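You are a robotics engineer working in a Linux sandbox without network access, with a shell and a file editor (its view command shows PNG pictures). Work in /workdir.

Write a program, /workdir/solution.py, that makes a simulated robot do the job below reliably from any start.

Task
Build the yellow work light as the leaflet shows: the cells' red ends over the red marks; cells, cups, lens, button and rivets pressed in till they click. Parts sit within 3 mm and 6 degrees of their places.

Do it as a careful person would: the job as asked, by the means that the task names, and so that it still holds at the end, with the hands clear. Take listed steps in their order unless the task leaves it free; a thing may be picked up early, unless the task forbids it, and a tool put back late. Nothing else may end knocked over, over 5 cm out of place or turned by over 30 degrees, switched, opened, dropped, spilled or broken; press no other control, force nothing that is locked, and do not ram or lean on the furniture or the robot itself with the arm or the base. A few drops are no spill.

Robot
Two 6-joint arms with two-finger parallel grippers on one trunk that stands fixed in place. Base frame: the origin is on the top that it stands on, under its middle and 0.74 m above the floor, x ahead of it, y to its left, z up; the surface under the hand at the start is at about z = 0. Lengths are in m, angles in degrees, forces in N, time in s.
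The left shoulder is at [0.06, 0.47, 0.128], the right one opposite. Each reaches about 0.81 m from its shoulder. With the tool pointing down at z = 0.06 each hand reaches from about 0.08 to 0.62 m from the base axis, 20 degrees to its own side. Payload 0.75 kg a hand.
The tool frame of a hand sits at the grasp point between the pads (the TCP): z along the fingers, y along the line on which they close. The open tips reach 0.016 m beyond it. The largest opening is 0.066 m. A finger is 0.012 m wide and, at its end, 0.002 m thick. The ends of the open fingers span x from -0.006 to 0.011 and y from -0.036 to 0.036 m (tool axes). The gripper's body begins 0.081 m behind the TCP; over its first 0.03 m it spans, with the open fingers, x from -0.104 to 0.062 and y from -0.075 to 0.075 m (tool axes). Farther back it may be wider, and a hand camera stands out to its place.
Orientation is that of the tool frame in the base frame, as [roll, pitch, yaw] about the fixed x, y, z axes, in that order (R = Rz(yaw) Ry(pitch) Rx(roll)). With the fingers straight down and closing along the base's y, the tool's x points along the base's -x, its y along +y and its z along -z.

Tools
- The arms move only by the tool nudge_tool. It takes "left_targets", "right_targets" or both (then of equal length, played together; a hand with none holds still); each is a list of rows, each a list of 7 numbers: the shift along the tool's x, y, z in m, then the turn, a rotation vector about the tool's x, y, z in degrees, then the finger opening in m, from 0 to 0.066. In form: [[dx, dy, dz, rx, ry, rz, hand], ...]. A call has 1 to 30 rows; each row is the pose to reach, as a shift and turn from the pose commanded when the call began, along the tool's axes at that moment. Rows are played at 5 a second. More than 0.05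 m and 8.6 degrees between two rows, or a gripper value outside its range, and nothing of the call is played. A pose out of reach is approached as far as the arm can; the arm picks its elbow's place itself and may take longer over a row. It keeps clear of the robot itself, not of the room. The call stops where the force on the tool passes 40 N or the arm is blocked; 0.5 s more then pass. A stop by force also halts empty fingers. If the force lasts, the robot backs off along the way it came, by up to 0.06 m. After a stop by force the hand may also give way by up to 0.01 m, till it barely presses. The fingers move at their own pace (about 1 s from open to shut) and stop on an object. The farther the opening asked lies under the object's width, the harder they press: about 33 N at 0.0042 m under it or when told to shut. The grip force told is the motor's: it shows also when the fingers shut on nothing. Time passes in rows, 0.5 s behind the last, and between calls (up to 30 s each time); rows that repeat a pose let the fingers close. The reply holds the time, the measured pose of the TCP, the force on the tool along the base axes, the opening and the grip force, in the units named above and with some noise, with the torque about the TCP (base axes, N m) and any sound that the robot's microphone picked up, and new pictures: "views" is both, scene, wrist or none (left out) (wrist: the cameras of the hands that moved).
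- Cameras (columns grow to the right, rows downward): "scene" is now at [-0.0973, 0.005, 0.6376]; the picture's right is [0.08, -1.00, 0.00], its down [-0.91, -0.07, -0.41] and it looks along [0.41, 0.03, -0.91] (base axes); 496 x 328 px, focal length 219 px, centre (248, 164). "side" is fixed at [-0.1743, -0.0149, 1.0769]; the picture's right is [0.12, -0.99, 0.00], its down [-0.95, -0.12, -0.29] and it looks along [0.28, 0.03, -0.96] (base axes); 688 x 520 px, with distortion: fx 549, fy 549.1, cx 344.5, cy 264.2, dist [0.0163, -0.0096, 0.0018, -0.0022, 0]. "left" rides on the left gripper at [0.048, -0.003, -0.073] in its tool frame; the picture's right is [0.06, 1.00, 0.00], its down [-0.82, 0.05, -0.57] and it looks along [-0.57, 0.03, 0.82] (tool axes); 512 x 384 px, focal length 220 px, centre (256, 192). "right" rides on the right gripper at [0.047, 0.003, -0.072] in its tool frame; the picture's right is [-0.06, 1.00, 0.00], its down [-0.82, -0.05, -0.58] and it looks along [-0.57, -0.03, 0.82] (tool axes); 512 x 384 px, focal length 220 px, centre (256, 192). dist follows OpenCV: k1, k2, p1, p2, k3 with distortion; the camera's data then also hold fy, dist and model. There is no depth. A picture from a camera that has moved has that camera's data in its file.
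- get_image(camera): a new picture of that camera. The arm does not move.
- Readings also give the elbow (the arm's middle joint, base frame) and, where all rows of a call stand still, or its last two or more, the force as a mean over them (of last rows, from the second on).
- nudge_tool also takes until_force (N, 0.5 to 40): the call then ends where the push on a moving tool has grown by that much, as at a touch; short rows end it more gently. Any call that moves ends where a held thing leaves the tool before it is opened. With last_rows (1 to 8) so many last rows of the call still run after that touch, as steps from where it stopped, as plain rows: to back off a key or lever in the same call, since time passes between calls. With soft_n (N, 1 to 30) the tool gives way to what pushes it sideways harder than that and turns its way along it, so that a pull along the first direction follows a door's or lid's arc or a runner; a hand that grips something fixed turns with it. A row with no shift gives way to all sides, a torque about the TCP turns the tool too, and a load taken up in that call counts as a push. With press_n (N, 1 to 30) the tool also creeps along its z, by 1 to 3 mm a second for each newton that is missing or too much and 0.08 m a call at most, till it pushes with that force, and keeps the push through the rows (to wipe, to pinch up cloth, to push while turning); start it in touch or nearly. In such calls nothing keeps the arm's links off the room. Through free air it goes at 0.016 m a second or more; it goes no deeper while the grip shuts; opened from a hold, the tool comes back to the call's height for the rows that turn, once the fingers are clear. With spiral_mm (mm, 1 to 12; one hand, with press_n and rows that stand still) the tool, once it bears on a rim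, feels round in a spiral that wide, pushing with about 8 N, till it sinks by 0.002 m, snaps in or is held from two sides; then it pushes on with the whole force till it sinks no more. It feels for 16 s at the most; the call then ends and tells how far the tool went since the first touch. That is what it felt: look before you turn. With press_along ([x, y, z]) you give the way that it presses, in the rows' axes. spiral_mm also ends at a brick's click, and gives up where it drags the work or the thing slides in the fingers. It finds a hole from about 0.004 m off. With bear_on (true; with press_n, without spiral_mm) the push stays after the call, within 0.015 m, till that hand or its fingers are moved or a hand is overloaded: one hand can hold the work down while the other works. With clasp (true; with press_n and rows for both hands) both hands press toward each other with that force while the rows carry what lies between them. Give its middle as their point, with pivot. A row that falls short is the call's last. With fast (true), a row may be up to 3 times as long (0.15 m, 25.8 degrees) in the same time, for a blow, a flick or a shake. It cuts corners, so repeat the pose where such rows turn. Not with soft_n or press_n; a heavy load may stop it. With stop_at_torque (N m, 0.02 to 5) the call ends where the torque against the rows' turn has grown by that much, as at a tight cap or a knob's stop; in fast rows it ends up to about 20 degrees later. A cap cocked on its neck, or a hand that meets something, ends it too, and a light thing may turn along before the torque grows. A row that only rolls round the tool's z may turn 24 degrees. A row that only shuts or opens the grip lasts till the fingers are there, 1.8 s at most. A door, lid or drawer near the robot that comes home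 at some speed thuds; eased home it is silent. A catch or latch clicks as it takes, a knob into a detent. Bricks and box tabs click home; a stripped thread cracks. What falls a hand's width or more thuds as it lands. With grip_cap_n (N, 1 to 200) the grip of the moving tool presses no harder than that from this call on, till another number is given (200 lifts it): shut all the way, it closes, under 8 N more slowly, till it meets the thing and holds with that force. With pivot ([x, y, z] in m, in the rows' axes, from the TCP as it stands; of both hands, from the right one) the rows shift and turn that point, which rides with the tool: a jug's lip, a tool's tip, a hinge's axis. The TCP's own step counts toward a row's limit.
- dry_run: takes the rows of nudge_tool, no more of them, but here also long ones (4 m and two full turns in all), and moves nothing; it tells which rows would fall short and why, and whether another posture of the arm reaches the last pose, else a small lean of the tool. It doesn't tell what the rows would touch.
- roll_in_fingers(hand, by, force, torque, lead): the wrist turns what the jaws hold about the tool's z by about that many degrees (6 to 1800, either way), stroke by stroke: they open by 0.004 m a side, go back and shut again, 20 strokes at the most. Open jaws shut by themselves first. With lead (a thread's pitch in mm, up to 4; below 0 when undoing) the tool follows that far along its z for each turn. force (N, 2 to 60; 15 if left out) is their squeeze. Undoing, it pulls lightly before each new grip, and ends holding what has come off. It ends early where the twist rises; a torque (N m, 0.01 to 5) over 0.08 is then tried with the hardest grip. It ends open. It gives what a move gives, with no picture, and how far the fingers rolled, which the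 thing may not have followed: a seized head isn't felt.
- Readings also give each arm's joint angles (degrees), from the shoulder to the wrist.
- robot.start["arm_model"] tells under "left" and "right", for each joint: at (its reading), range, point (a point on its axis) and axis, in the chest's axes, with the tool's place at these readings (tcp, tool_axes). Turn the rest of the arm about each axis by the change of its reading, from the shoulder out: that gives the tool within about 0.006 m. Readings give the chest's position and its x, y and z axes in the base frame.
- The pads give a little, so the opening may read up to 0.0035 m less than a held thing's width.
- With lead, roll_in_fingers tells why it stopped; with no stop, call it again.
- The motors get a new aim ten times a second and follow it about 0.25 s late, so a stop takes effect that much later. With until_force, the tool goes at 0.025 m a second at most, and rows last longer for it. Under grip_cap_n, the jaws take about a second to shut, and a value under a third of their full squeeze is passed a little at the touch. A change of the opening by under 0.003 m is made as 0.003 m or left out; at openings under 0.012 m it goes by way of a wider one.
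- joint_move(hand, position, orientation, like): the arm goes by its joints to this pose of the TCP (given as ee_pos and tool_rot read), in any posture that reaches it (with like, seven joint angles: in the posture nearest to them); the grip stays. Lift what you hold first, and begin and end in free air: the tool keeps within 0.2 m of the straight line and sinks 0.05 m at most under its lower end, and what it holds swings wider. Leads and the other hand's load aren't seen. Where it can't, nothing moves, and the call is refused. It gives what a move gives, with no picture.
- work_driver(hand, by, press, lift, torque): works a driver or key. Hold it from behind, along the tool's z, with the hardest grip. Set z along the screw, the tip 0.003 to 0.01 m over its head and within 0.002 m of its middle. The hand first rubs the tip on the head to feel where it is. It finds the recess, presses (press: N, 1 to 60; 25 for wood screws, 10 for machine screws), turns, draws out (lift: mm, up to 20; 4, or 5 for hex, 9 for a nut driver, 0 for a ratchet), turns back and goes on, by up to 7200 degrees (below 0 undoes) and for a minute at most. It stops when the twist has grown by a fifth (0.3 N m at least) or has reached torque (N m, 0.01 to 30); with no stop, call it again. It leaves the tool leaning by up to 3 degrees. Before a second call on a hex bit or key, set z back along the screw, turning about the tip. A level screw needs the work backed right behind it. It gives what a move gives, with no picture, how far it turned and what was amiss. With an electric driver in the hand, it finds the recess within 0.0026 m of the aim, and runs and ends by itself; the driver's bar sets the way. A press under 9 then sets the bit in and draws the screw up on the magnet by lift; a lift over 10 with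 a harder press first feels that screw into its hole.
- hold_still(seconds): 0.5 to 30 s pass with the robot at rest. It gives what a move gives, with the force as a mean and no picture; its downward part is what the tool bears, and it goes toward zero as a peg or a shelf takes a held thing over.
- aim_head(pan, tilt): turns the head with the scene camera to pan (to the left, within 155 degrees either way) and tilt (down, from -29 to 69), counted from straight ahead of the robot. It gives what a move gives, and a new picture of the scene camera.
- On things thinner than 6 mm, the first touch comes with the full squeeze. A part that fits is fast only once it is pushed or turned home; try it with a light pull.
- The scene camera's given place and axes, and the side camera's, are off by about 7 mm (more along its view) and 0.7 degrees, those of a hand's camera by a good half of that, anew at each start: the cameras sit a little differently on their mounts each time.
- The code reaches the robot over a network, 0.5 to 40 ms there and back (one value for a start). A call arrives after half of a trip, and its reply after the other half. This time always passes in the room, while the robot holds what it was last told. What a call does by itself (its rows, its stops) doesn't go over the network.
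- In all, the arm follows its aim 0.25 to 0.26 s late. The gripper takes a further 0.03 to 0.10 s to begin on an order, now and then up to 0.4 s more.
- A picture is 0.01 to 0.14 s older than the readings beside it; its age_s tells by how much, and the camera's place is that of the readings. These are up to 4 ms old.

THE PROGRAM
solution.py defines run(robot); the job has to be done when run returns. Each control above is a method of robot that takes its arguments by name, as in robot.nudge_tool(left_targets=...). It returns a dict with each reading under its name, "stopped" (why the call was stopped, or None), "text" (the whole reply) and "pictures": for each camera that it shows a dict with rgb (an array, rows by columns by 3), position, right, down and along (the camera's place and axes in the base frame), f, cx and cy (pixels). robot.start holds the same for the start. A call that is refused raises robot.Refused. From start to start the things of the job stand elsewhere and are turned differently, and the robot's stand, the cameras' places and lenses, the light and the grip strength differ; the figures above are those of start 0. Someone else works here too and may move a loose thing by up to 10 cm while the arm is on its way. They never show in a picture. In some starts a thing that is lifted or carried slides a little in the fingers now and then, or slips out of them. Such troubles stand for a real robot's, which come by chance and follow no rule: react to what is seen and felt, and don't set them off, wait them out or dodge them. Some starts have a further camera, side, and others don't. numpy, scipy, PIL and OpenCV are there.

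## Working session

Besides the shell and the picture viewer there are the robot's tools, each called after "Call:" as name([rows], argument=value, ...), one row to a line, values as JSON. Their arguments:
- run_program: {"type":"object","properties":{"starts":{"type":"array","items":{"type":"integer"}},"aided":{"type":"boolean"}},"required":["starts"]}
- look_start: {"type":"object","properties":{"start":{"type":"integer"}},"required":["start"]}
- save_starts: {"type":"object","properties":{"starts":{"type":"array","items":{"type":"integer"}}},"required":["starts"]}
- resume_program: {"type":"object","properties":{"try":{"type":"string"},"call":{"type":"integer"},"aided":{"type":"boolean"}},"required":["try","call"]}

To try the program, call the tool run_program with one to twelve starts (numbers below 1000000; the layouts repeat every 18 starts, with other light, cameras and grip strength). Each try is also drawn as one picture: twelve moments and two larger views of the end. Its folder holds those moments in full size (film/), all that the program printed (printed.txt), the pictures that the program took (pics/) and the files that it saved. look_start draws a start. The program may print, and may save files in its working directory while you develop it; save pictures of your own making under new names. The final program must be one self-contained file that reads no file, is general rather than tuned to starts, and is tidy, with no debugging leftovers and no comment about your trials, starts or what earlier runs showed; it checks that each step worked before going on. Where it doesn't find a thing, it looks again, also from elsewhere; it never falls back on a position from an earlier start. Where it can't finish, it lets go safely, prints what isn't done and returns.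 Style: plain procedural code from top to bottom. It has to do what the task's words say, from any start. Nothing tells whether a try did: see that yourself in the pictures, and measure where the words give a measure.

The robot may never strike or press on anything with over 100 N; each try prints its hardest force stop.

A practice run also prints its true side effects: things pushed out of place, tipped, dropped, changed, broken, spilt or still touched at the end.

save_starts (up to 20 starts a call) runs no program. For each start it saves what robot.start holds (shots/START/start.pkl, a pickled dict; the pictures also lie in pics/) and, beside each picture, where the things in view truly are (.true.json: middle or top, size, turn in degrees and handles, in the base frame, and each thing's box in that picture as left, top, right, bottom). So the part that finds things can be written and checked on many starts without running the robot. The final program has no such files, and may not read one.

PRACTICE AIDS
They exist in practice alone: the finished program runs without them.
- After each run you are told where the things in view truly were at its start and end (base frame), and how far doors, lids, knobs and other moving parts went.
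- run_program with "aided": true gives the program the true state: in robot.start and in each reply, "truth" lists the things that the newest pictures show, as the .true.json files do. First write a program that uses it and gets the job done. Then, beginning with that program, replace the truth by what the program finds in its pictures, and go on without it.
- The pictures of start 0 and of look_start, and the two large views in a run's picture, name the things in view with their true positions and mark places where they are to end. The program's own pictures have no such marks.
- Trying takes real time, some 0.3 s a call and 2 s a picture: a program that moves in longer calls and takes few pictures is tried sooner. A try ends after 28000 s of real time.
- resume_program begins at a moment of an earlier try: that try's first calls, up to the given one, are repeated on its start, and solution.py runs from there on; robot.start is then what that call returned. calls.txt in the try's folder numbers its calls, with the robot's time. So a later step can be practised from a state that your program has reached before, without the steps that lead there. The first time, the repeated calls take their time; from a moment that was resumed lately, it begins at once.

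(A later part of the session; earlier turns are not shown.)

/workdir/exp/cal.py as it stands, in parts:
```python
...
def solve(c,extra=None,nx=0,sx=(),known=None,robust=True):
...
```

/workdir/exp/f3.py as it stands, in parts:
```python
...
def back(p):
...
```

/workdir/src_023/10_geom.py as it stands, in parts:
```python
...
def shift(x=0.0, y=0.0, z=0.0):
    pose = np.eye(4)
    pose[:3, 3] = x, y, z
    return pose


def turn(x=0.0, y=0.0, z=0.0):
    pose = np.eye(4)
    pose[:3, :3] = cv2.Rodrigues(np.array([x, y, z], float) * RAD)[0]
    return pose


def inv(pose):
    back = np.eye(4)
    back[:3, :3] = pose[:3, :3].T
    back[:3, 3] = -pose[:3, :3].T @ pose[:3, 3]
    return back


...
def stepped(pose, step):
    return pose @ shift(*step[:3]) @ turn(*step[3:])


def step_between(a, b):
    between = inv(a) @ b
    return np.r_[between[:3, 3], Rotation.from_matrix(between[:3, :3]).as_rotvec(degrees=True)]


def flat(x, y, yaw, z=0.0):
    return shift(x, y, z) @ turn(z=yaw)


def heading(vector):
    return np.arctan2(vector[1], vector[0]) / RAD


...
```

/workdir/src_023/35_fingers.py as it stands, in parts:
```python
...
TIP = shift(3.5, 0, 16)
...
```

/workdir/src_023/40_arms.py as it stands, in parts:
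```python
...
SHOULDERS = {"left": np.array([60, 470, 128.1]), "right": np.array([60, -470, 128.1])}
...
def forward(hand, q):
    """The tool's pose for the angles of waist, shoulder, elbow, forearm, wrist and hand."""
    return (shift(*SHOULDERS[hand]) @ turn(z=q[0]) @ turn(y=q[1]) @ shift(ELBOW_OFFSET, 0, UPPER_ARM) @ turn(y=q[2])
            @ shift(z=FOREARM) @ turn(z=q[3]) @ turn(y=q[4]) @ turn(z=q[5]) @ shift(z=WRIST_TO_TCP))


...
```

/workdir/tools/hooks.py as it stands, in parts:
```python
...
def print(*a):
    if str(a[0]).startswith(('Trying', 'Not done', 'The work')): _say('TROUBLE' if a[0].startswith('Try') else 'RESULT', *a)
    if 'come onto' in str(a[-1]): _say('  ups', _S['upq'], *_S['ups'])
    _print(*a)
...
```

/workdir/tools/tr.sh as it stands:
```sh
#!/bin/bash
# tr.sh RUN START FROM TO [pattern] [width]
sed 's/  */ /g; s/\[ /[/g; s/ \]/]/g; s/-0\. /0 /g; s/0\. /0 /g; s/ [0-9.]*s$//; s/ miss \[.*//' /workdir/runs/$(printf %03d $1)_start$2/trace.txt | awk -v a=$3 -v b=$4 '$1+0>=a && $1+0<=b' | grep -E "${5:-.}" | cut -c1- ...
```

View /workdir/v/a.png

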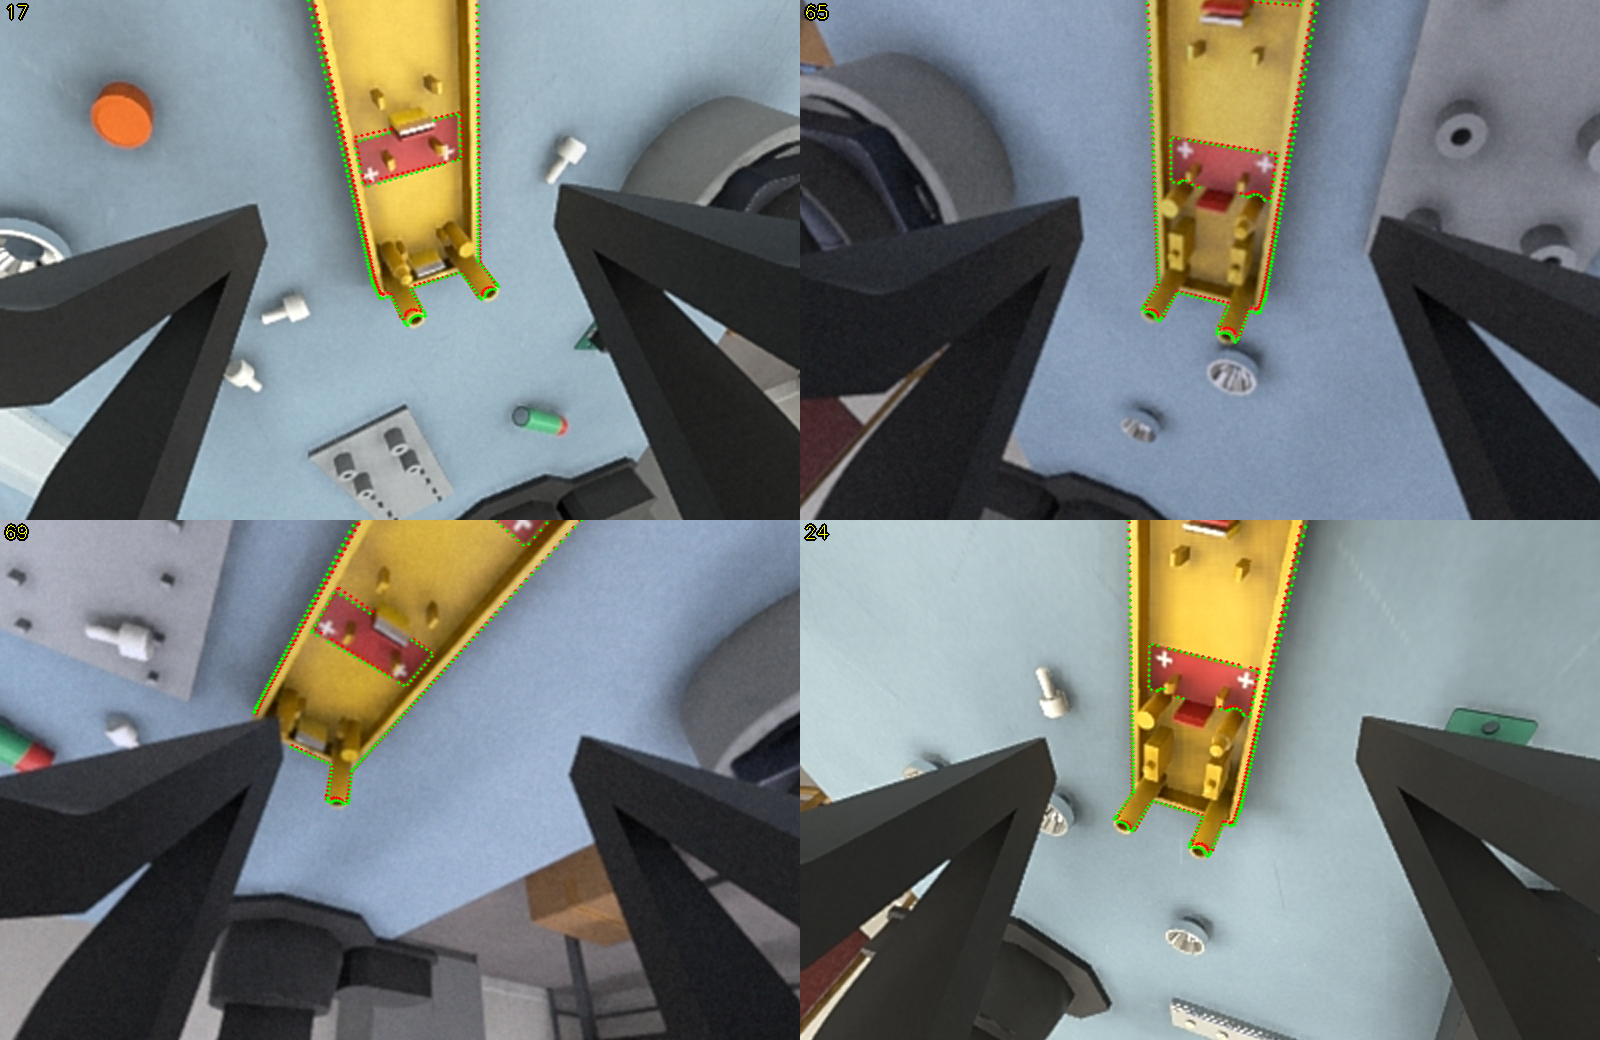

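```bash
cd /workdir; cat > exp/cal3.py <<'EOF'
import sys; sys.argv=['x']
exec(open('/workdir/exp/cal.py').read())
def solve2(c,C=3,sp=.6):
    S=[s for s in c['S'] if s['s'] is not None]; hand=c['hand']
    k,spread=(c['before'],sp) if c['sure'] else (S[0]['pose'],100)
    place=np.r_[k[:2,3],heading(k[:,0])]
    spreads=np.r_[spread,spread,spread/3,1,1.5,1.5,3,3,3,.2,.2,.4,.5,.5,.3]
    def res(x):
        eye=stepped(TIP,x[9:15])@inv(TIP)@c['mount']; back=flat(*(place+x[:3]))
        return np.array([w@step_between(seen,inv(forward(hand,q+x[3:9])@eye)@back) for q,seen,w in (s['s'] for s in S)])
    x=np.zeros(15); trust=np.ones((len(S),1))
    for _ in range(4):
        x=least_squares(lambda x:np.r_[(res(x)*trust).ravel(),x/spreads],x,method='lm').x
        n=np.linalg.norm(res(x),axis=1,keepdims=True); trust=(1+(n/C)**2)**-.5
    return x,n.ravel(),flat(*(place+x[:3]))
seen=set()
for c in D:
    if (c['d'],c['hand']) in seen: continue
    seen.add((c['d'],c['hand']))
    t0=time.time(); x,n,back=solve2(c); dt=time.time()-t0
    xo,bo,m,R,S=solve(c)
    t=[s['truth'] for s in S if s['truth']][0]
    if c['sure'] and (np.sort(n)[3]>3 or abs(x[:2]).max()>.5 or m>2) or m>2:
        print(c['d'][-11:],c['hand'],c['sure'],'n',np.sort(n).round(1),'x',x[:3].round(1),'off',x[3:9].round(1),'free',xo[3:9].round(1),'err',(back[:2,3]-np.array(t['centre'][:2])*1000).round(),(bo[:2,3]-np.array(t['centre'][:2])*1000).round(),'%.1fs'%dt)
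EOF
OMP_NUM_THREADS=1 python3 exp/cal3.py; tools/tr.sh 23 98 0 96 'solve|fit back|site' 200 | awk 'NR%1==0' | tail -24
```

```text
021_start61 right True n [1.5 1.6 1.9 2.2 2.5 2.5 3.5] x [0.9 2.4 0. ] off [ 0.2 -0.2  0.5 -0.5  2.  -3.2] free [ 0.  -0.   0.2 -0.5  2.  -3.1] err [-8. -1.] [-5. -0.] 0.3s
021_start62 left True n [ 2.4  4.5  9.  10.2 12.1 13.9 14.8] x [ 1.2 -3.  -0.1] off [-0.9 -0.8  1.2 -0.5  0.4 -5.4] free [-0.   0.1 -0.3 -0.4  0.4 -3.8] err [-10.   3.] [-1. -1.] 0.3s
021_start63 right False n [ 1.   1.   1.4  1.5  1.6  2.1 20.5] x [-7.1 13.1 -3.6] off [-0.  -0.1  0.2  1.9 -1.7  3.1] free [-0.  -0.   0.   1.8 -1.7  2.9] err [1. 2.] [1. 2.] 0.3s
021_start63 left True n [ 2.1  2.2  2.3  2.5  2.7  3.1 10.6] x [ 0.3 -1.  -0.1] off [ 1.   0.2 -0.3 -0.4  2.2 -3.9] free [ 0.   0.3 -0.4 -0.4  2.3 -3.8] err [2. 1.] [-8. -1.] 0.3s
021_start65 left True n [1.1 1.1 2.  3.2 5.1 6.  6.3] x [-1.5  3.2  0.2] off [-0.4  0.5 -0.2  1.4 -1.7  3.7] free [-0.   0.3  0.2  1.3 -1.7  3.2] err [ 7. -1.] [9. 2.] 0.3s
021_start68 right True n [ 2.   2.1  2.5  2.6  2.7  4.6 12.8] x [-1.2 -1.3 -0.6] off [-1.5  0.1 -0.5  2.7  1.8 -3.6] free [-0.  -0.  -0.3  2.7  1.8 -3. ] err [1. 2.] [-12.   5.] 0.2s
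021_start70 right True n [0.7 0.9 1.4 1.6 1.9 6.3 7.8] x [-0.5 -0.5 -0.2] off [-0.9 -0.  -0.   2.9 -0.8 -1.3] free [-0.  -0.   0.   2.9 -0.7 -1.1] err [2. 3.] [-6.  5.] 0.3s
021_start87 right True n [1.5 2.2 2.4 2.9 3.7 5.8 7.6] x [0.9 1.7 0.3] off [ 1.  -0.2  0.5 -2.7  1.3  2.2] free [ 0.   0.   0.3 -2.8  1.2  1.5] err [-7. -3.] [ 3. -5.] 0.3s
021_start89 left True n [2.3 2.4 2.7 5.8 6.3 9.5 9.6] x [-1.3  3.   0.2] off [ 1.1  0.4 -1.   0.1  0.2  5.7] free [ 0.   0.  -0.5 -0.   0.4  4.5] err [12.  0.] [1. 1.] 0.3s
021_start90 left True n [ 1.5  2.7  2.8  2.8  3.3  5.1 12. ] x [ 0.9 -2.3 -0.1] off [ 0.2  0.   0.3 -0.9  1.9 -0. ] free [ 0.   0.2 -0.  -0.9  1.8  0.3] err [-8.  1.] [-9. -2.] 0.3s
022_start73 left True n [ 1.5  2.2  4.9  5.5  9.7 13.3 18.5] x [ 0.6 -1.5 -0.2] off [-0.  -0.8  1.4 -3.4 -2.5  1. ] free [ 0.  -0.3  0.5 -3.2 -2.4  1.7] err [-2. -1.] [-0. -5.] 0.3s
022_start74 right True n [3.  4.  4.8 5.9 6.2 7.2 9.1] x [1.  2.5 0.1] off [ 0.7 -0.3  0.7  0.3 -0.3  1.9] free [-0.   0.1  0.1  0.4 -0.5  1. ] err [-6. -1.] [1. 1.] 0.3s
022_start75 right True n [2.5 3.1 4.2 5.  5.1 6.  8.2] x [1.  2.6 0.3] off [-1.5 -0.7  1.2  4.3 -0.1  2.2] free [-0.  -0.3  0.4  4.4 -0.   2. ] err [0. 1.] [-15.  10.] 0.3s
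022_start76 right True n [2.1 2.9 3.9 5.2 5.7 6.3 9.6] x [-1.2 -2.6 -0.1] off [ 0.3  0.2  0.3 -2.5 -0.4  0.6] free [ 0.  -0.2  0.9 -2.6 -0.2  1.2] err [2. 1.] [ 3. -4.] 0.3s
022_start78 right True n [1.1 1.6 1.6 1.9 2.  2.8 5.5] x [0.3 0.5 0.1] off [ 0.3  0.5 -0.2 -1.4 -0.   0.3] free [ 0.   0.5 -0.3 -1.4 -0.   0.3] err [ 3. -2.] [ 5. -3.] 0.2s
022_start79 right True n [1.5 2.1 2.8 3.3 3.6 4.5 5.1] x [0.9 2.1 0.1] off [ 0.2 -0.3  0.7 -0.5  1.9 -2.9] free [ 0.   0.   0.1 -0.5  2.  -2.9] err [-8. -1.] [-5.  0.] 0.3s
022_start80 right False n [ 1.3  1.6  1.7  1.8  2.4  3.  16.4] x [-20.6   6.7   0.6] off [-0.  -0.1 -0.1  3.5  1.3 -0.7] free [-0.  -0.2  0.   3.5  1.2 -0.6] err [-11.   8.] [-11.   8.] 0.3s
022_start80 left True n [ 6.1  6.3  6.5  9.2  9.7 11.5 16.8] x [ 1.2 -3.  -0.1] off [-0.8 -0.6  1.  -0.5  0.5 -5.2] free [-0.   0.3 -0.6 -0.4  0.6 -4. ] err [-10.   3.] [-0. -1.] 0.3s
022_start81 right False n [ 0.7  1.1  1.4  1.8  2.1  9.3 16.6] x [-7.6 12.6 -3.3] off [-0.  -0.1  0.1  1.9 -1.6  2.9] free [-0.  -0.  -0.   1.9 -1.6  2.8] err [1. 2.] [1. 2.] 0.3s
022_start81 left True n [1.1 1.5 1.6 2.  2.3 3.  3.5] x [ 0.4 -1.  -0.2] off [ 1.   0.3 -0.3 -0.4  2.3 -3.9] free [ 0.   0.3 -0.4 -0.4  2.3 -3.7] err [1. 1.] [-8. -1.] 0.2s
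022_start83 left True n [1.3 1.9 2.2 4.3 4.4 6.6 8.6] x [-1.2  2.6  0.1] off [-0.4  0.5 -0.2  1.3 -1.8  3.1] free [-0.   0.2  0.2  1.3 -1.7  2.9] err [ 6. -1.] [8. 2.] 0.3s
022_start84 right True n [1.9 2.6 2.7 2.8 2.9 3.  5.2] x [1.5 2.6 0.3] off [ 1.2 -0.2  0.2  0.7 -2.2  3. ] free [-0.  -0.  -0.1  0.6 -2.3  2.2] err [-2.  3.] [7. 1.] 0.3s
023_start73 left True n [ 1.4  2.   5.3  5.7  9.6 15.1 18.8] x [ 0.7 -1.7 -0.2] off [-0.1 -0.8  1.3 -3.3 -2.5  0.9] free [ 0.  -0.2  0.5 -3.2 -2.3  1.5] err [-3. -1.] [-1. -4.] 0.3s
023_start85 left False n [ 0.7  1.1  1.1  1.8  2.4  3.  17.9] x [-5.5 -4.4  4.3] off [-0.   0.2 -0.2 -0.9 -0.2 -4.1] free [ 0.   0.2 -0.1 -0.9 -0.2 -4.1] err [-1. -2.] [-1. -1.] 0.3s
023_start85 right True n [1.2 1.8 2.  2.6 3.1 3.2 3.4] x [0.8 2.1 0.1] off [-0.7 -0.5  0.4  1.8 -0.1 -1. ] free [-0.  -0.4  0.2  1.8 -0.  -1.1] err [0. 0.] [-5.  3.] 0.3s
023_start86 right True n [2.  2.1 2.2 2.7 3.6 4.3 7.7] x [-1.3 -1.9 -0.6] off [-1.5  0.1 -0.5  2.7  1.7 -3.5] free [-0.  -0.1 -0.2  2.6  1.8 -2.7] err [1. 2.] [-12.   5.] 0.3s
023_start88 left False n [ 0.9  1.7  1.7  7.   9.1  9.4 10.9] x [ 8.8  7.9 -0.2] off [-0.   0.4  0.1  2.1  0.1 -0.2] free [-0.   0.4  0.2  2.   0.  -0.2] err [3. 4.] [3. 4.] 0.3s
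023_start88 right True n [0.6 0.9 1.3 1.9 2.3 2.5 9.9] x [-0.5 -0.4 -0.4] off [-0.9  0.  -0.1  2.9 -0.6 -1.2] free [-0.  -0.  -0.1  2.9 -0.6 -0.8] err [2. 3.] [-5.  5.] 0.2s
023_start91 left True n [ 1.   2.2  2.8 11.2 11.7 19.8 22.8] x [ 0.4 -1.2 -0.1] off [-0.1 -1.   1.6 -3.2 -2.6  1. ] free [ 0.  -0.1  0.4 -3.  -2.3  2.2] err [-3. -1.] [-0. -5.] 0.3s
023_start92 right True n [2.3 2.3 2.7 4.7 6.5 6.9 7.8] x [1.1 2.8 0.2] off [ 0.7 -0.2  0.6  0.3 -0.3  2.1] free [-0.   0.1  0.   0.4 -0.5  0.8] err [-5. -1.] [1. 1.] 0.3s
023_start93 right True n [2.7 3.1 3.2 3.7 5.  6.2 6.5] x [1.  2.9 0.2] off [-1.6 -0.8  1.3  4.3 -0.1  2.2] free [-0.  -0.3  0.4  4.4 -0.1  2.1] err [1. 1.] [-15.  10.] 0.3s
023_start94 right True n [4.  4.5 4.7 4.8 5.4 6.4 8.8] x [-1.5 -2.8 -0.3] off [ 0.2  0.3  0.3 -2.4 -0.3 -0.2] free [ 0.  -0.3  1.  -2.5 -0.3  1. ] err [3. 0.] [ 3. -4.] 0.3s
023_start97 right True n [1.5 1.5 1.7 2.  2.  2.2 3.4] x [1.1 2.4 0.2] off [ 0.2 -0.3  0.7 -0.5  1.9 -2.7] free [ 0.  -0.1  0.3 -0.5  1.9 -2.8] err [-8. -1.] [-5. -1.] 0.3s
023_start98 left True n [ 4.4  4.6  7.2 12.2 15.7 16.6 17.7] x [ 1.  -2.7  0. ] off [-0.9 -0.8  1.1 -0.5  0.6 -5.4] free [-0.   0.2 -0.5 -0.4  0.5 -3.8] err [-11.   5.] [-0. -0.] 0.3s
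 10 23 solve right 1 misfit 0.29 off [0 -0.2 0 3.7 1.1 0.] mount [0 0.1 0 0.1 0 0.] back [324.6 -71.7 -103.8]
 13 34 solve right 2 misfit 0.27 off [0 -0.4 0.2 3.7 1. -0.5] mount [0 0.1 0 0.1 0 -0.] back [324. -72.4 -103.3]
 15 38 solve right 3 misfit 0.75 off [0 -0.3 0.1 3.9 1.1 0.2] mount [0.2 -0.2 0.1 0 -0.2 -0.1] back [323.2 -71.4 -104.]
 17 42 solve right 4 misfit 0.89 off [0 -0.2 0.1 3.7 1.2 -0.7] mount [0 0.1 0 0.1 0 -0.] back [323.9 -72.6 -103.1]
 19 48 solve right 5 misfit 0.85 off [0 -0.2 0.1 3.7 1.2 -0.8] mount [-0.1 0 0 0.1 0 0.] back [323.9 -72.5 -103.]
 22 54 solve right 6 misfit 0.97 off [0 -0.2 -0.1 3.6 1.2 -0.7] mount [0 0 -0.1 0.1 0 -0.] back [324.5 -72.5 -103.1]
 24 59 solve right 7 misfit 0.94 off [0 -0.1 -0.1 3.6 1.2 -0.8] mount [0 0.1 -0.1 0.1 0 -0.] back [324.5 -72.4 -103.]
 26 64 site [238. -36. 15.] [(3, 'rivet', False)]
 28 71 site [238. -36. 15.] [(4, 'rivet', True)]
 50 106 site [238. -36. 15.] []
 53 113 fit back r9 s0.92 n268 step [0 0 0 0 0 -0.1] at [324.5 -72.4 0 -103.1]
 76 145 fit back r12 s0.91 n260 step [-0.1 0.4 -0.6 0 0 0.] at [237.4 -35.7 -0.6 15.1]
 81 159 solve left 1 misfit 0.74 off [-0.9 -1.3 2.3 -0.3 0.8 -5.3] mount [-0.4 -1.6 -0.2 -0.9 0.2 0.1] back [237.6 -36. 15.1]
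 84 169 solve left 2 misfit 1.80 off [-1.1 -0.6 0.8 -0.4 0.7 -5.7] mount [-0.4 0.1 -0.1 0.2 0.4 0.2] back [237.8 -40.5 15.1]
 86 173 solve left 3 misfit 2.83 off [-1. 0 -0.2 -0.5 0.7 -4.9] mount [0 0.7 -0.3 0.3 0.1 0.] back [238.5 -44.2 14.4]
 89 180 solve left 4 misfit 3.08 off [-1.1 0.1 -0.4 -0.4 0.6 -4.5] mount [-0.2 0.4 -0.3 0.2 0.1 0.1] back [238.6 -46. 14.]
 91 184 solve left 5 misfit 2.93 off [-1.1 0.1 -0.4 -0.4 0.6 -4.4] mount [-0.1 0.3 -0.2 0.1 0.1 0.] back [238.6 -46.2 13.9]
 94 191 solve left 6 misfit 2.83 off [-1.1 0.2 -0.4 -0.4 0.5 -4.4] mount [-0.1 0.3 -0.3 0.1 0.1 0.] back [238.6 -46.4 13.9]
 96 195 solve left 7 misfit 2.95 off [-1.1 0.1 -0.4 -0.4 0.5 -4.2] mount [-0.2 0.2 -0.1 0.1 0.1 0.] back [238.6 -46.4 13.7]
```

```bash
cd /workdir; cat > exp/cal4.py <<'EOF'
import sys; sys.argv=['x']
exec(open('/workdir/exp/cal.py').read())
def solve2(c,C=3,sp=.6):
    S=[s for s in c['S'] if s['s'] is not None]; hand=c['hand']; o=SHOULDERS['left' if hand=='right' else 'right']
    k,spread=(c['before'],sp) if c['sure'] else (S[0]['pose'],100)
    place=np.r_[k[:2,3],heading(k[:,0])]
    spreads=np.r_[spread,spread,spread/3,1,1.5,1.5,3,3,3,.2,.2,.4,.5,.5,.3,1]
    B=lambda x: shift(*o)@turn(z=x[15])@shift(*-o)@flat(*(place+x[:3]))
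    def res(x):
        eye=stepped(TIP,x[9:15])@inv(TIP)@c['mount']; back=B(x)
        return np.array([w@step_between(seen,inv(forward(hand,q+x[3:9])@eye)@back) for q,seen,w in (s['s'] for s in S)])
    x=np.zeros(16); trust=np.ones((len(S),1))
    for _ in range(4):
        x=least_squares(lambda x:np.r_[(res(x)*trust).ravel(),x/spreads],x,method='lm').x
        n=np.linalg.norm(res(x),axis=1,keepdims=True); trust=(1+(n/C)**2)**-.5
    return x,n.ravel(),B(x)
seen=set(); rows=[]
for c in D:
    if (c['d'],c['hand']) in seen or not c['sure']: continue
    seen.add((c['d'],c['hand']))
    x,n,back=solve2(c)
    t=[s['truth'] for s in S if s['truth']][0] if (S:=c['S']) else 0
    st=int(c['d'].split('start')[1])
    rows.append((st%18,st,c['hand'],'n',np.sort(n).round(1),'x',x[:3].round(1),'off',x[3:9].round(1),'other %.1f'%x[15],'err',(back[:2,3]-np.array(t['centre'][:2])*1000).round(),'before',(c['before'][:2,3]-np.array(t['centre'][:2])*1000).round()))
for r in sorted(rows,key=lambda r:r[:2]): print(*r)
EOF
OMP_NUM_THREADS=1 python3 exp/cal4.py
```

```text
0 90 left n [ 0.6  0.9  1.3  1.7  2.   2.2 14.9] x [ 0.  -0.4  0.1] off [ 0.7  0.2  0.  -1.   1.8  1. ] other -0.8 err [-3.  0.] before [-9.  3.]
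1 73 left n [ 1.6  2.4  2.5  3.   3.1 15.8 17.3] x [ 0.  -1.1  0.2] off [ 0.8 -0.4  0.7 -3.3 -2.3  2.1] other -0.8 err [ 5. -2.] before [-3.  1.]
1 73 left n [ 1.7  2.   2.   2.1  2.6 17.7 18.7] x [ 0.  -1.3  0.3] off [ 0.8 -0.3  0.7 -3.3 -2.3  2.1] other -0.9 err [ 4. -2.] before [-4.  1.]
1 91 left n [ 1.   2.1  3.6  3.7 13.6 14.2 21.8] x [ 0.  -0.9  0.2] off [ 0.8 -0.4  0.7 -3.1 -2.3  2.4] other -0.9 err [ 5. -2.] before [-3.  0.]
2 74 right n [ 0.9  1.3  1.6  1.8  2.1  2.5 15. ] x [ 0.   0.5 -0.2] off [-0.1  0.1  0.2  0.4 -0.5  0.4] other 1.1 err [1. 0.] before [-7. -3.]
2 92 right n [1.3 1.6 2.2 2.4 3.1 3.3 3.4] x [ 0.   0.4 -0.1] off [-0.1  0.1  0.   0.4 -0.5  0.6] other 1.1 err [2. 1.] before [-6. -3.]
3 75 right n [0.9 2.  2.3 2.3 4.1 4.9 7.3] x [-0.   1.2 -0.4] off [-1.8 -0.4  0.6  4.4 -0.   1.7] other 0.9 err [4. 3.] before [-1. -1.]
3 93 right n [0.9 1.1 1.7 2.9 3.2 4.3 5.5] x [-0.   1.4 -0.5] off [-1.9 -0.4  0.7  4.4 -0.1  1.7] other 0.9 err [5. 2.] before [ 0. -2.]
4 76 right n [1.9 2.2 2.8 3.1 3.2 3.9 5.9] x [ 0.  -0.6  0.2] off [ 0.9 -0.2  0.9 -2.5 -0.3  1.8] other -0.9 err [-5.  0.] before [3. 4.]
4 94 right n [1.6 1.9 2.3 2.5 2.8 2.9 4.5] x [ 0.  -0.4  0.1] off [ 1.  -0.2  0.9 -2.5 -0.2  1.2] other -1.0 err [-4. -1.] before [4. 3.]
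5 59 right n [0.9 1.2 1.3 1.6 1.7 1.8 2.6] x [-0.  -0.2  0.1] off [-0.9  0.2 -0.1  2.2 -0.3 -2.3] other 0.1 err [4. 1.] before [3. 1.]
5 77 right n [0.9 1.1 1.1 1.3 1.5 1.7 2.3] x [-0.   0.1 -0. ] off [-0.8  0.2 -0.2  2.1 -0.2 -2.8] other 0.1 err [2. 1.] before [1. 1.]
5 95 right n [1.2 1.4 1.5 1.7 1.8 1.8 2.9] x [-0.   0.2 -0.1] off [-0.7  0.2 -0.1  2.1 -0.3 -2.7] other -0.0 err [1. 1.] before [2. 1.]
6 60 right n [1.6 1.9 2.2 2.3 2.6 3.2 4.4] x [ 0.  -0.2  0.1] off [ 0.1  0.4 -0.2 -1.4 -0.1  0.4] other 0.2 err [ 3. -2.] before [ 2. -2.]
6 78 right n [1.1 1.4 1.6 1.6 1.9 2.4 6.4] x [ 0.  0. -0.] off [ 0.2  0.5 -0.3 -1.4 -0.   0.2] other 0.2 err [ 4. -2.] before [ 3. -2.]
6 96 right n [1.7 2.  2.1 2.2 2.3 4.2 7.6] x [ 0.  -0.3  0.1] off [ 0.1  0.5 -0.3 -1.3 -0.1  0.4] other 0.1 err [ 3. -1.] before [ 2. -2.]
7 61 right n [1.2 1.4 1.4 1.5 1.7 1.9 3.4] x [ 0.   1.  -0.4] off [ 0.  -0.1  0.2 -0.5  2.1 -3.4] other 0.5 err [-6. -1.] before [-9. -4.]
7 79 right n [1.8 1.9 2.5 2.8 2.9 2.9 3.5] x [ 0.   0.8 -0.3] off [-0.  -0.   0.2 -0.5  2.  -3.3] other 0.6 err [-5. -1.] before [-9. -4.]
7 97 right n [0.9 1.  1.1 1.2 1.4 1.6 1.8] x [ 0.   0.6 -0.2] off [-0.  -0.1  0.3 -0.5  1.9 -3. ] other 0.6 err [-6. -1.] before [-9. -4.]
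8 62 left n [1.2 1.6 2.  2.2 2.8 2.8 6.1] x [ 0.1 -1.3  0.4] off [ 0.2 -0.  -0.2 -0.5  0.3 -3.3] other -1.6 err [ 1. -0.] before [-11.   6.]
8 80 left n [1.1 1.5 3.  3.5 4.6 5.1 6.1] x [ 0.1 -1.1  0.4] off [ 0.1  0.1 -0.3 -0.4  0.5 -3.2] other -1.5 err [0. 0.] before [-11.   6.]
8 98 left n [0.8 2.3 2.5 3.5 3.5 4.7 8.7] x [ 0.1 -1.2  0.4] off [ 0.2  0.1 -0.3 -0.5  0.4 -3.1] other -1.7 err [1. 1.] before [-12.   7.]
9 63 left n [ 1.6  2.   2.4  2.6  2.6  3.1 10.6] x [-0.  -0.5  0.1] off [ 1.1  0.3 -0.4 -0.4  2.2 -3.6] other -0.3 err [3. 1.] before [1. 2.]
9 81 left n [1.2 1.4 1.7 1.8 2.1 2.2 3.5] x [-0.  -0.3  0.1] off [ 1.2  0.3 -0.4 -0.4  2.3 -3.6] other -0.3 err [3. 1.] before [1. 2.]
10 64 left n [ 0.8  1.5  1.5  1.5  1.6  3.4 11.1] x [-0.  -0.2  0.1] off [ 0.4  0.2  0.2  0.6  1.6 -2.9] other 0.2 err [-2.  2.] before [-0.  1.]
10 82 left n [1.6 1.8 1.8 1.9 2.  3.  4.6] x [-0.  0. -0.] off [ 0.5  0.2  0.2  0.6  1.5 -2.5] other 0.1 err [-0.  3.] before [1. 2.]
11 65 left n [1.1 1.3 1.4 2.7 2.8 3.1 3.2] x [ 0.   0.6 -0.2] off [-1.   0.3  0.1  1.3 -1.7  2.7] other 0.8 err [ 1. -1.] before [ 8. -5.]
11 83 left n [1.5 2.  2.  2.8 2.9 4.9 6.3] x [ 0.   0.6 -0.2] off [-0.8  0.3  0.1  1.2 -1.7  2.3] other 0.7 err [ 2. -1.] before [ 8. -4.]
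12 84 right n [0.7 1.5 1.6 1.6 1.9 2.2 2.9] x [ 0.   0.1 -0. ] off [ 0.6 -0.  -0.   0.6 -2.3  2.1] other 0.7 err [3. 3.] before [-4.  0.]
13 85 right n [0.9 1.9 2.2 2.4 2.4 2.6 3.1] x [-0.   0.8 -0.3] off [-0.9 -0.4  0.2  1.8 -0.  -1.3] other 0.4 err [3. 0.] before [-0. -2.]
14 68 right n [ 1.4  1.5  1.6  2.2  2.7  2.7 11.9] x [-0.   0.5 -0.2] off [-1.1 -0.1 -0.2  2.7  1.7 -3.1] other -0.6 err [-2.  2.] before [2. 3.]
14 86 right n [1.1 1.6 1.7 2.1 2.6 2.7 5.4] x [-0.   0.4 -0.1] off [-1.  -0.1 -0.2  2.6  1.8 -2.9] other -0.7 err [-3.  2.] before [2. 4.]
15 87 right n [1.3 1.7 2.1 2.5 2.8 2.9 7.6] x [ 0.   0.1 -0. ] off [ 0.6  0.   0.2 -2.8  1.2  1.5] other 0.6 err [-3. -3.] before [-8. -5.]
16 70 right n [1.  1.  1.6 1.7 1.8 5.7 7.2] x [-0.   0.2 -0. ] off [-0.8 -0.1  0.   2.9 -0.8 -1.2] other -0.2 err [1. 3.] before [3. 3.]
16 88 right n [0.9 1.2 1.3 1.6 1.8 2.4 9.3] x [-0.   0.4 -0.1] off [-0.7 -0.  -0.   2.9 -0.7 -1. ] other -0.2 err [1. 3.] before [3. 3.]
17 89 left n [1.7 1.8 2.1 2.2 2.7 3.1 6.9] x [-0.   0.6 -0.2] off [ 0.3  0.1 -0.5 -0.   0.4  4.2] other 1.2 err [4. 1.] before [13. -3.]
```

```bash
cd /workdir; cat src/50_survey.py
```

```text
# ---------------------------------------------------------------------------------------------
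# Searching the whole table
# ---------------------------------------------------------------------------------------------

GLANCES = ((0, 66), (20, 60), (-20, 60), (45, 62), (-45, 62), (0, 52))
CELL, MAP_HEIGHT = 2.0, 8.0
MAP = np.stack(np.meshgrid(np.arange(-90, 690, CELL), np.arange(-640, 660, CELL), [MAP_HEIGHT], indexing="ij"), -1)[:, :, 0]

# What to look for, from large to small: length, width, the height at which it shows, and the
# least match that counts.
FOOTPRINTS = {
    "back": (210, 60, 10, 0.4), "front": (214, 70, 17, 0.35), "stand": (180, 80, 6, 0.4), "strip": (144, 48, 8, 0.4),
    "lens": (142, 37, 8, 0.3), "cell": (65, 18, 9, 0.3), "button": (17, 17, 9, 0.2), "switch": (36, 36, 6, 0.15),
    "cup": (31, 31, 11, 0.2), "rivet": (13, 13, 6, 0.12),
}


def hide(view, points):
    """Leaves out of a picture what lies within the outline of these points."""
    local = apply(inv(view["pose"]), points)
    if local[:, 2].min() > 20:
        cv2.fillConvexPoly(view["open"], cv2.convexHull(np.int32(np.clip(project(view, local), -5000, 5000))), 0)


def table_maps(view):
    """The table as seen from straight above: where it is in sight, and how much each spot looks like each thing."""
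    local = apply(inv(view["pose"]), MAP)
    pixels = project(view, local)
    sight = np.float32((local[..., 2] > 50) & (local[..., 2] < 5.5 * view["f"]) & (sample(view["open"], pixels) > 0.99))
    features = sample(view["features"], pixels)
    for spread in (0.09, 0.05):
        mat = sight * np.exp(-((features / np.float32([4 * spread, spread, spread])) ** 2).sum(axis=2))
        features -= cv2.blur(features * mat[..., None], (51, 51)) / (cv2.blur(mat, (51, 51))[..., None] + 0.01)
    bright, warm, green = features.transpose(2, 0, 1)
    coloured = np.maximum(ramp(warm, 0.35, 0.6), ramp(abs(green), 0.08, 0.18))
    other = np.maximum(np.maximum(ramp(warm, 0.025, 0.09), ramp(abs(bright - 0.05), 0.15, 0.4)), coloured)
    plain = other * (1 - coloured)
    square = np.ones((11, 11))
    seen = np.zeros_like(sight)
    bare = cv2.findNonZero(cv2.morphologyEx(np.uint8(sight * (other < 0.5)), cv2.MORPH_OPEN, square))
    if bare is not None:
        cv2.fillConvexPoly(seen, cv2.convexHull(bare), 1)
    seen = cv2.erode(seen, np.ones((5, 5))) * sight
    maps = {
        "leaflet": other * sight, "mat": (1 - other) * sight,
        "back": ramp(warm, 0.4, 0.7),
        "front": ramp(-bright, 0.35, 0.6),
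        "stand": plain * ramp(-bright, -0.2, -0.05) * ramp(bright, -0.7, -0.5),
        "strip": plain * ramp(bright + warm, -0.1, 0.7),
        "lens": plain * ramp(bright, -0.1, 0.02),
        "cell": np.maximum(ramp(green, 0.08, 0.2) * ramp(bright, -0.7, -0.5), ramp(warm, 0.4, 0.7) * ramp(-green, 0.05, 0.15)),
        "button": ramp(warm, 0.35, 1.0),
        "switch": np.maximum(ramp(green, 0.05, 0.15), ramp(-bright, 0.3, 0.6)),
        "cup": plain * ramp(cv2.morphologyEx(bright, cv2.MORPH_GRADIENT, square), 0.1, 0.5),
        "rivet": (1 - coloured) * ramp(warm, 0.0, 0.08) * ramp(cv2.morphologyEx(bright, cv2.MORPH_TOPHAT, square), 0.03, 0.3) * ramp(bright, -0.05, 0.15),
    }
    return seen, {kind: np.float32(image) for kind, image in maps.items()}


def patch(along, across, length, width):
    """Which spots lie on a footprint: a round one if it is as long as wide."""
    if length == width:
        return np.float32(np.hypot(along, across) <= length / 2)
    return np.float32((abs(along) <= length / 2) & (abs(across) <= width / 2))


def best_match(images, kernels):
    """The best place on the map for one kernel to each image; the kernels are keyed by their heading."""
    best = (-np.inf, None, None)
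    for yaw, pair in kernels.items():
        scores = sum(cv2.filter2D(image, -1, kernel, borderType=cv2.BORDER_CONSTANT) for image, kernel in zip(images, pair))
        if scores.max() > best[0]:
            best = (scores.max(), MAP.reshape(-1, 3)[scores.argmax()], yaw)
    return best


def kernel_axes(size, yaw):
    x, y = np.meshgrid(*[np.arange(-(size // 4), size // 4 + 1) * CELL] * 2, indexing="ij")
    return x * np.cos(yaw * RAD) + y * np.sin(yaw * RAD), y * np.cos(yaw * RAD) - x * np.sin(yaw * RAD)


def on_level(view, point, height):
    """The point of that height which the camera sees in line with this one."""
    eye = view["pose"][:3, 3]
    return eye + (point - eye) * (height - eye[2]) / (point[2] - eye[2])


def find_leaflet(view):
    """The middle of the leaflet's foot, with x pointing away from the robot."""
    _, maps = table_maps(view)
    kernels = {}
    for yaw in np.arange(-15, 15.1, 1.5):
        along, across = kernel_axes(500, yaw)
        sheet, before = patch(along - 6, across, 12, 420), patch(along + 6, across, 12, 420)
        beside = patch(along - 6, abs(across) - 226, 12, 26)
        kernels[yaw] = (sheet / sheet.sum(), 0.7 * before / before.sum() + 0.3 * beside / beside.sum())
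    score, point, yaw = best_match((maps["leaflet"], maps["mat"]), kernels)
    return flat(*on_level(view, point, 0)[:2], yaw) if score > 1.35 else None


def find_things(seen, maps, view, wanted, refuted=(), stands=()):
    """The kinds and rough places of up to so many things of each kind, except where they proved not to be."""
    free, stand, found = seen.copy(), np.zeros_like(seen), []
    for known in stands:
        stand = patch(*apply(inv(known["pose"]), MAP).transpose(2, 0, 1)[:2], 192, 92)
    for kind, point in refuted:
        maps[kind] *= np.linalg.norm(MAP[..., :2] - point, axis=2) > 22
    for kind, (length, width, height, least) in FOOTPRINTS.items():
        kernels = {}
        for yaw in range(0, 180, 6) if length > width else (0,):
            along, across = kernel_axes(length + 40, yaw)
            inside = patch(along, across, length, width)
            ring = patch(along, across, length + 20, width + 20) - patch(along, across, length + 4, width + 4)
            kernels[yaw] = (inside / inside.sum(), -0.7 * ring / ring.sum())
        for _ in range(wanted.get(kind, 0)):
            usable = free if kind in ("cell", "button", "switch", "rivet") else free * (1 - stand)
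            score, point, yaw = best_match((maps[kind] * usable, np.maximum(maps[kind] * usable, 0.4 * (1 - seen))), kernels)
            if score < least:
                break
            found.append({"kind": kind, "pose": flat(*on_level(view, point, height)[:2], yaw) @ lying(kind), "sure": False})
            along, across, _ = apply(inv(flat(*point[:2], yaw)), MAP).transpose(2, 0, 1)
            cover = patch(along, across, length + 12, width + 12)
            if kind in ("back", "front"):
                beyond = patch(along, across, length + 70, width + 12) * cv2.dilate(np.float32(maps[kind] > 0.5), np.ones((5, 5)))
                cover = np.maximum(cover, beyond)
            stand, free = (cover, free) if kind == "stand" else (stand, free * (1 - cover))
    return found


def cube(middle, *half):
    return middle + np.array([(i, j, k) for i in SIDES for j in SIDES for k in SIDES]) * half


def hide_room(job, view):
    """Leaves out of a picture the leaflet, the wall and the robot."""
    hide(view, apply(job["leaflet"], [(x, 214 * side, z) for x, z in ((-3, 0), (150, 270), (195, 0)) for side in SIDES]))
    for y in range(-750, 750, 150):
        hide(view, apply(job["leaflet"], cube((290, y + 75, 0), 105, 76, 0)))
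    hide(view, np.vstack([cube((0, 0, 5), 55, 55, 5), cube((-150, 0, 400), 25, 25, 1)]))
    for hand, arm in job["arms"].items():
        shoulder, wrist, a = SHOULDERS[hand], apply(tool(arm), (0, 0, -WRIST_TO_TCP)), np.arange(0, 360, 30) * RAD
        foot = [np.c_[shoulder[0] + 108 * np.cos(a), shoulder[1] + 108 * np.sin(a), z + 0 * a] for z in (0, 20)]
        hide(view, np.vstack(foot + [cube(shoulder, 35), cube(shoulder - (120, 0, 90), 45)]))
        hide(view, np.vstack([cube(shoulder, 30), cube(arm["elbow"], 30)]))
        hide(view, np.vstack([cube(wrist, 40), cube(arm["elbow"], 40)]))
        hide(view, apply(tool(arm), cube((-20, 0, -90), 85, 80, 110)))


def take_stock(job, view):
    """Takes from a picture anew all the things that have not been made sure of."""
    hide_room(job, view)
    for thing in job["things"]:
        if thing["sure"] and thing["kind"] != "stand":
            hide(view, apply(thing["pose"], corners(shape_of(thing), 8)))
    seen, maps = table_maps(view)
    seen *= MAP[..., 1] > right_edge(job)
    job["things"] = [thing for thing in job["things"] if thing["sure"]
                     or not seen.flat[np.linalg.norm(MAP - thing["pose"][:3, 3], axis=2).argmin()]]
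    wanted = {kind: count - len(things_of(job, kind)) for kind, count in job["left"].items()}
    job["things"] += find_things(seen, maps, view, wanted, job["refuted"], things_of(job, "stand"))


def things_of(job, kind):
    return [thing for thing in job["things"] if thing["kind"] == kind]


def scene_view(job, pan, tilt):
    picture = call(job, "aim_head", pan=pan, tilt=tilt)["pictures"]["scene"]
    return make_view(picture, shift(*job["bias"]) @ given_pose(picture))


def glimpse(job, kind, otherwise):
    """The rough pose at which the head's camera sees a thing of this kind, if it sees one."""
    clear_hands(job)
    view = scene_view(job, *GLANCES[0])
    hide_room(job, view)
    found = find_things(*table_maps(view), view, {kind: 1})
    return found[0]["pose"] if found else otherwise


def survey(job, kind):
    """Looks the table over with the head's camera, turning it till a thing of this kind is known."""
    clear_hands(job)
    for pan, tilt in GLANCES:
        view = scene_view(job, pan, tilt)
        if not job["leaflet seen"]:
            leaflet = find_leaflet(view)
            if leaflet is None:
                continue
            job["leaflet"], job["leaflet seen"] = leaflet, True
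        take_stock(job, view)
        if things_of(job, kind):
            return
```

```bash
cd /workdir; cat > exp/feels.py <<'EOF'
import glob,re,collections
C=collections.defaultdict(collections.Counter)
for d in sorted(glob.glob('runs/01[89]_*')+glob.glob('runs/02*_*')):
    L=open(d+'/trace.txt').read().split('\n'); kind=None; n=0; ev=[]
    if '023_start98' in d: L=L[:112]
    for i,l in enumerate(L):
        m=re.search(r'STEP (\d+) (\w+)',l)
        if m: kind=m[2]; n=0; ev=[]
        if ' sight [' in l: n+=1
        if 'feel moved' in l:
            nxt=[x for x in L[i+1:i+9] if re.search('DONE|sight \[|TROUBLE| tamp|press|fit back',x)]
            print(d[5:],kind,n,re.sub(' +',' ',l[11:])[11:60],'|',re.sub(' +',' ',' / '.join(x[10:70] for x in nxt[:2]))[:150])
        if ' DONE ' in l: C[kind][n]+=1
for k in C: print(k,sorted(C[k].items()))
EOF
python3 exp/feels.py 2>/dev/null
```

```text
018_start45 cell 2  [-0.1 0.3 -2.8 -1.7 -0.4 0.3] F [ 0.1 -1.2 9.1] |  press 0.1,0.6,0.2/12 -0.1,0.7,0.1/16 -0.1,0.8,0.1/18 -0.2, / tamp back [0.184, -0.114, 0.022] -84.0 | cell[14.1 0.5 20.
018_start45 lens 2  [-0. 3.1 -0.2 -1. -0.3 0.8] F [ 0.6 -4.6 9.4] |  press -0.1,0.0,-0.3/12 -0.2,0.0,-0.4/18 -0.2,0.0,-0.5/23 - / tamp back [0.184, -0.116, 0.022] -84.0 | cup[34.1 -0.6 36. 
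018_start45 lens 2  [-4.2 1.2 -0.6 -0.8 -0.4 -1. ] F [ 2.3 -2.6 9.9] |  press -0.0,0.2,-0.0/16 -0.1,0.3,-0.0/18 -0.1,0.5,-0.1/25 0 / DONE lens by hand [-6.4 -9.9 0.9] back [0.173, -0.109, 0.02
018_start45 rivet 2  [ 0.1 0.5 -5.9 -1.4 0.4 0.4] F [-1.6 5.7 9.2] |  tamp back [0.173, -0.111, 0.022] -85.0 | cup[ 0.1 1. 36. / fit back r10 s0.74 n177 step [ 0. 0.8 -0.2 -0.1 -0.2 -0.
018_start46 strip 2  [-0.1 -0.2 -6. 0.2 0. 0.1] F [0.7 2.1 9.3] | DONE strip by hand [ 0.2 0.4 -0.1] back [0.239, -0.037, 0.0
018_start46 rivet 2  [ -0.2 2.4 -11.7 -0.6 0.2 0.1] F [-1. -3.8 8.9] |  tamp back [0.239, -0.032, 0.022] 13.0 | cup[-67.7 0.2 36 / fit back r10 s0.84 n458 step [-0.9 0.2 0.1 -0.1 -0.2 -0.
018_start46 rivet 2  [-1.6 1.2 -9.5 -0.2 -0.1 0.3] F [-1.7 3.5 8.9] |  tamp back [0.239, -0.032, 0.022] 13.0 | button[74.7 -0.8 49 / fit back r10 s0.80 n210 step [-0.6 -1.8 0.8 0.4 -0.2 1.
018_start48 cell 2  [ 0.4 -1. -1.1 -0.6 -0.4 0.7] F [-0. 0.9 9.4] |  fit back r10 s0.90 n138 step [-3.2 3.4 0.2 -0. 0. -1. / sight [14. 2.] doubt 0.36 foreseen 0.36
018_start50 button 2  [-0.3 -0.5 -0.2 -0.4 0. -0.7] F [ 1.2 -1.3 10.2] |  fit back r10 s0.76 n112 step [ 0.2 1.1 0.2 0. 0. -0. / sight [-13. 0.] doubt 0.65 foreseen 0.37
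018_start50 button 4  [ 0.9 1.4 -0.2 -0.2 0.3 -1.1] F [ 0.2 0.5 10.1] |  fit back r10 s0.76 n111 step [-1.2 -0.1 0.3 -0. -0.2 -0. / sight [-13. -0.] doubt 0.66 foreseen 0.37
018_start50 rivet 2  [ 0.7 1.4 -12.2 -0.6 -0.1 0.1] F [-0.3 1.7 8.3] |  tamp back [0.236, 0.03, 0.022] 165.0 | cup[-0. 0. 36.] y60 / fit back r10 s0.85 n123 step [-1.6 -0.7 -0. -0.1 -0.3 -0.
018_start50 rivet 2  [ 3.1 0.1 -12.4 -0.2 0.3 0.4] F [ 2.6 -1.1 8.3] |  tamp back [0.236, 0.03, 0.022] 165.0 | cup[-67.4 0.6 36. / fit back r10 s0.66 n87 step [-0.6 -1.2 -0.1 0.3 -0.6 -0.3
018_start51 lens 2  [-0.3 0.6 -0.3 -0.4 -0.2 -0.9] F [-0.5 0.5 9.2] |  press 0.2,-0.3,-0.2/18 0.3,-0.4,-0.3/19 0.3,-0.5,-0.4/29 0 / DONE lens by hand [0.5 0.4 2.2] back [0.236, 0.027, 0.022] 1
018_start51 rivet 2  [ 0.1 0.4 -9. 0.2 0.1 -1.6] F [-0.2 -1.8 8.9] |  tamp back [0.237, 0.029, 0.022] 152.0 | cup[-34. 0. 36.] / fit back r10 s0.65 n78 step [-1.7 0.1 0.9 -0.4 0.2 -0.2
018_start51 rivet 2  [ 0.5 1.5 -11.9 -0.6 -0.1 0.4] F [-0.6 2. 8.9] |  tamp back [0.238, 0.027, 0.022] 152.0 | lens[-17. 0. 51. / fit back r10 s0.90 n337 step [-0.5 1. 0.4 -0.3 0.5 0.
018_start52 rivet 2  [-4.7 2. -1.1 -1.3 -0.2 0.4] F [ 1.2 -0.2 9.6] |  fit back r10 s0.71 n303 step [-0.1 0.2 1. -0.5 -0.2 -0. / sight [30. 0.] doubt 0.66 foreseen 0.50
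018_start52 rivet 4  [ 2.7 3.1 -3.3 -0.9 0.1 2.9] F [1.8 0.4 9.6] |  fit back r10 s0.73 n266 step [ 1.5 -0.5 1.2 -0.2 -0.3 -0. / sight [31. -0.] doubt 0.65 foreseen 0.54
018_start52 rivet 6  [ 3.3 3.1 -7.1 -0.2 -0. 3.1] F [2.1 1.9 9.7] |  tamp back [0.239, 0.031, 0.022] -16.0 | lens[-17.7 0.1 5 / fit back r10 s0.81 n195 step [ 3.2 -0.3 1.5 -0.2 -0.5 0.
019_start58 rivet 2  [-1.1 1.6 -7.1 -0.5 -0.1 0.1] F [-0.9 2.6 8.9] |  tamp back [0.248, -0.027, 0.022] 14.0 | button[75.2 -0.2 49 / fit back r10 s0.80 n130 step [-0.7 0.5 0.9 -0.6 0.3 -0.
019_start67 rivet 2  [ 0.1 2.5 -11. -0.4 -0.5 0.4] F [-1. 1.3 8.6] |  tamp back [0.24, 0.034, 0.022] -14.0 | cup[34.2 -0.7 36. ] / fit back r10 s0.87 n224 step [-0.5 -0.3 0.2 0.1 -0.2 0.
019_start67 rivet 2  [-1. 1.2 -8.7 -0.3 -0.3 0.1] F [-2.4 3.8 9. ] |  tamp back [0.242, 0.032, 0.022] -15.0 | button[74.2 1.2 49 / fit back r10 s0.82 n178 step [ 0.3 -0.8 0.9 0.4 -0.1 0.
019_start69 switch 2  [ 0.7 1.6 -1.4 -0.2 -0.4 -0.3] F [-0.4 -1.4 10.1 | DONE switch by hand [-0.6 0.6 -1.4] back [0.235, 0.03, 0.02
019_start69 cup 2  [ 0.8 1.1 -0.8 0.1 0.9 1.1] F [-0.7 -2.2 9.9] |  press 0.5,0.5,-0.4/21 0.3,0.5,-1.3/22 1.0,2.5,-1.0/6 / DONE cup by hand [1.3 0.3 4.4] back [0.235, 0.034, 0.022] -3
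```

```bash
cd /workdir; python3 exp/feels.py 2>&1 | tail -5; ls -d runs/019* | head -20; ls runs/019_start7* | head
```

```text
Traceback (most recent call last):
  File "/workdir/exp/feels.py", line 4, in <module>
    L=open(d+'/trace.txt').read().split('\n'); kind=None; n=0; ev=[]
      ~~~~^^^^^^^^^^^^^^^^
FileNotFoundError: [Errno 2] No such file or directory: 'runs/020_start57/trace.txt'
runs/019_start56
runs/019_start57
runs/019_start58
runs/019_start66
runs/019_start67
runs/019_start69
runs/019_start71
runs/019_start72
runs/019_start71:
calls.txt
ck_071.pkl
ck_219.pkl
ck_271.pkl
ck_300.pkl
ck_328.pkl
ck_357.pkl
ck_387.pkl
ck_416.pkl
```

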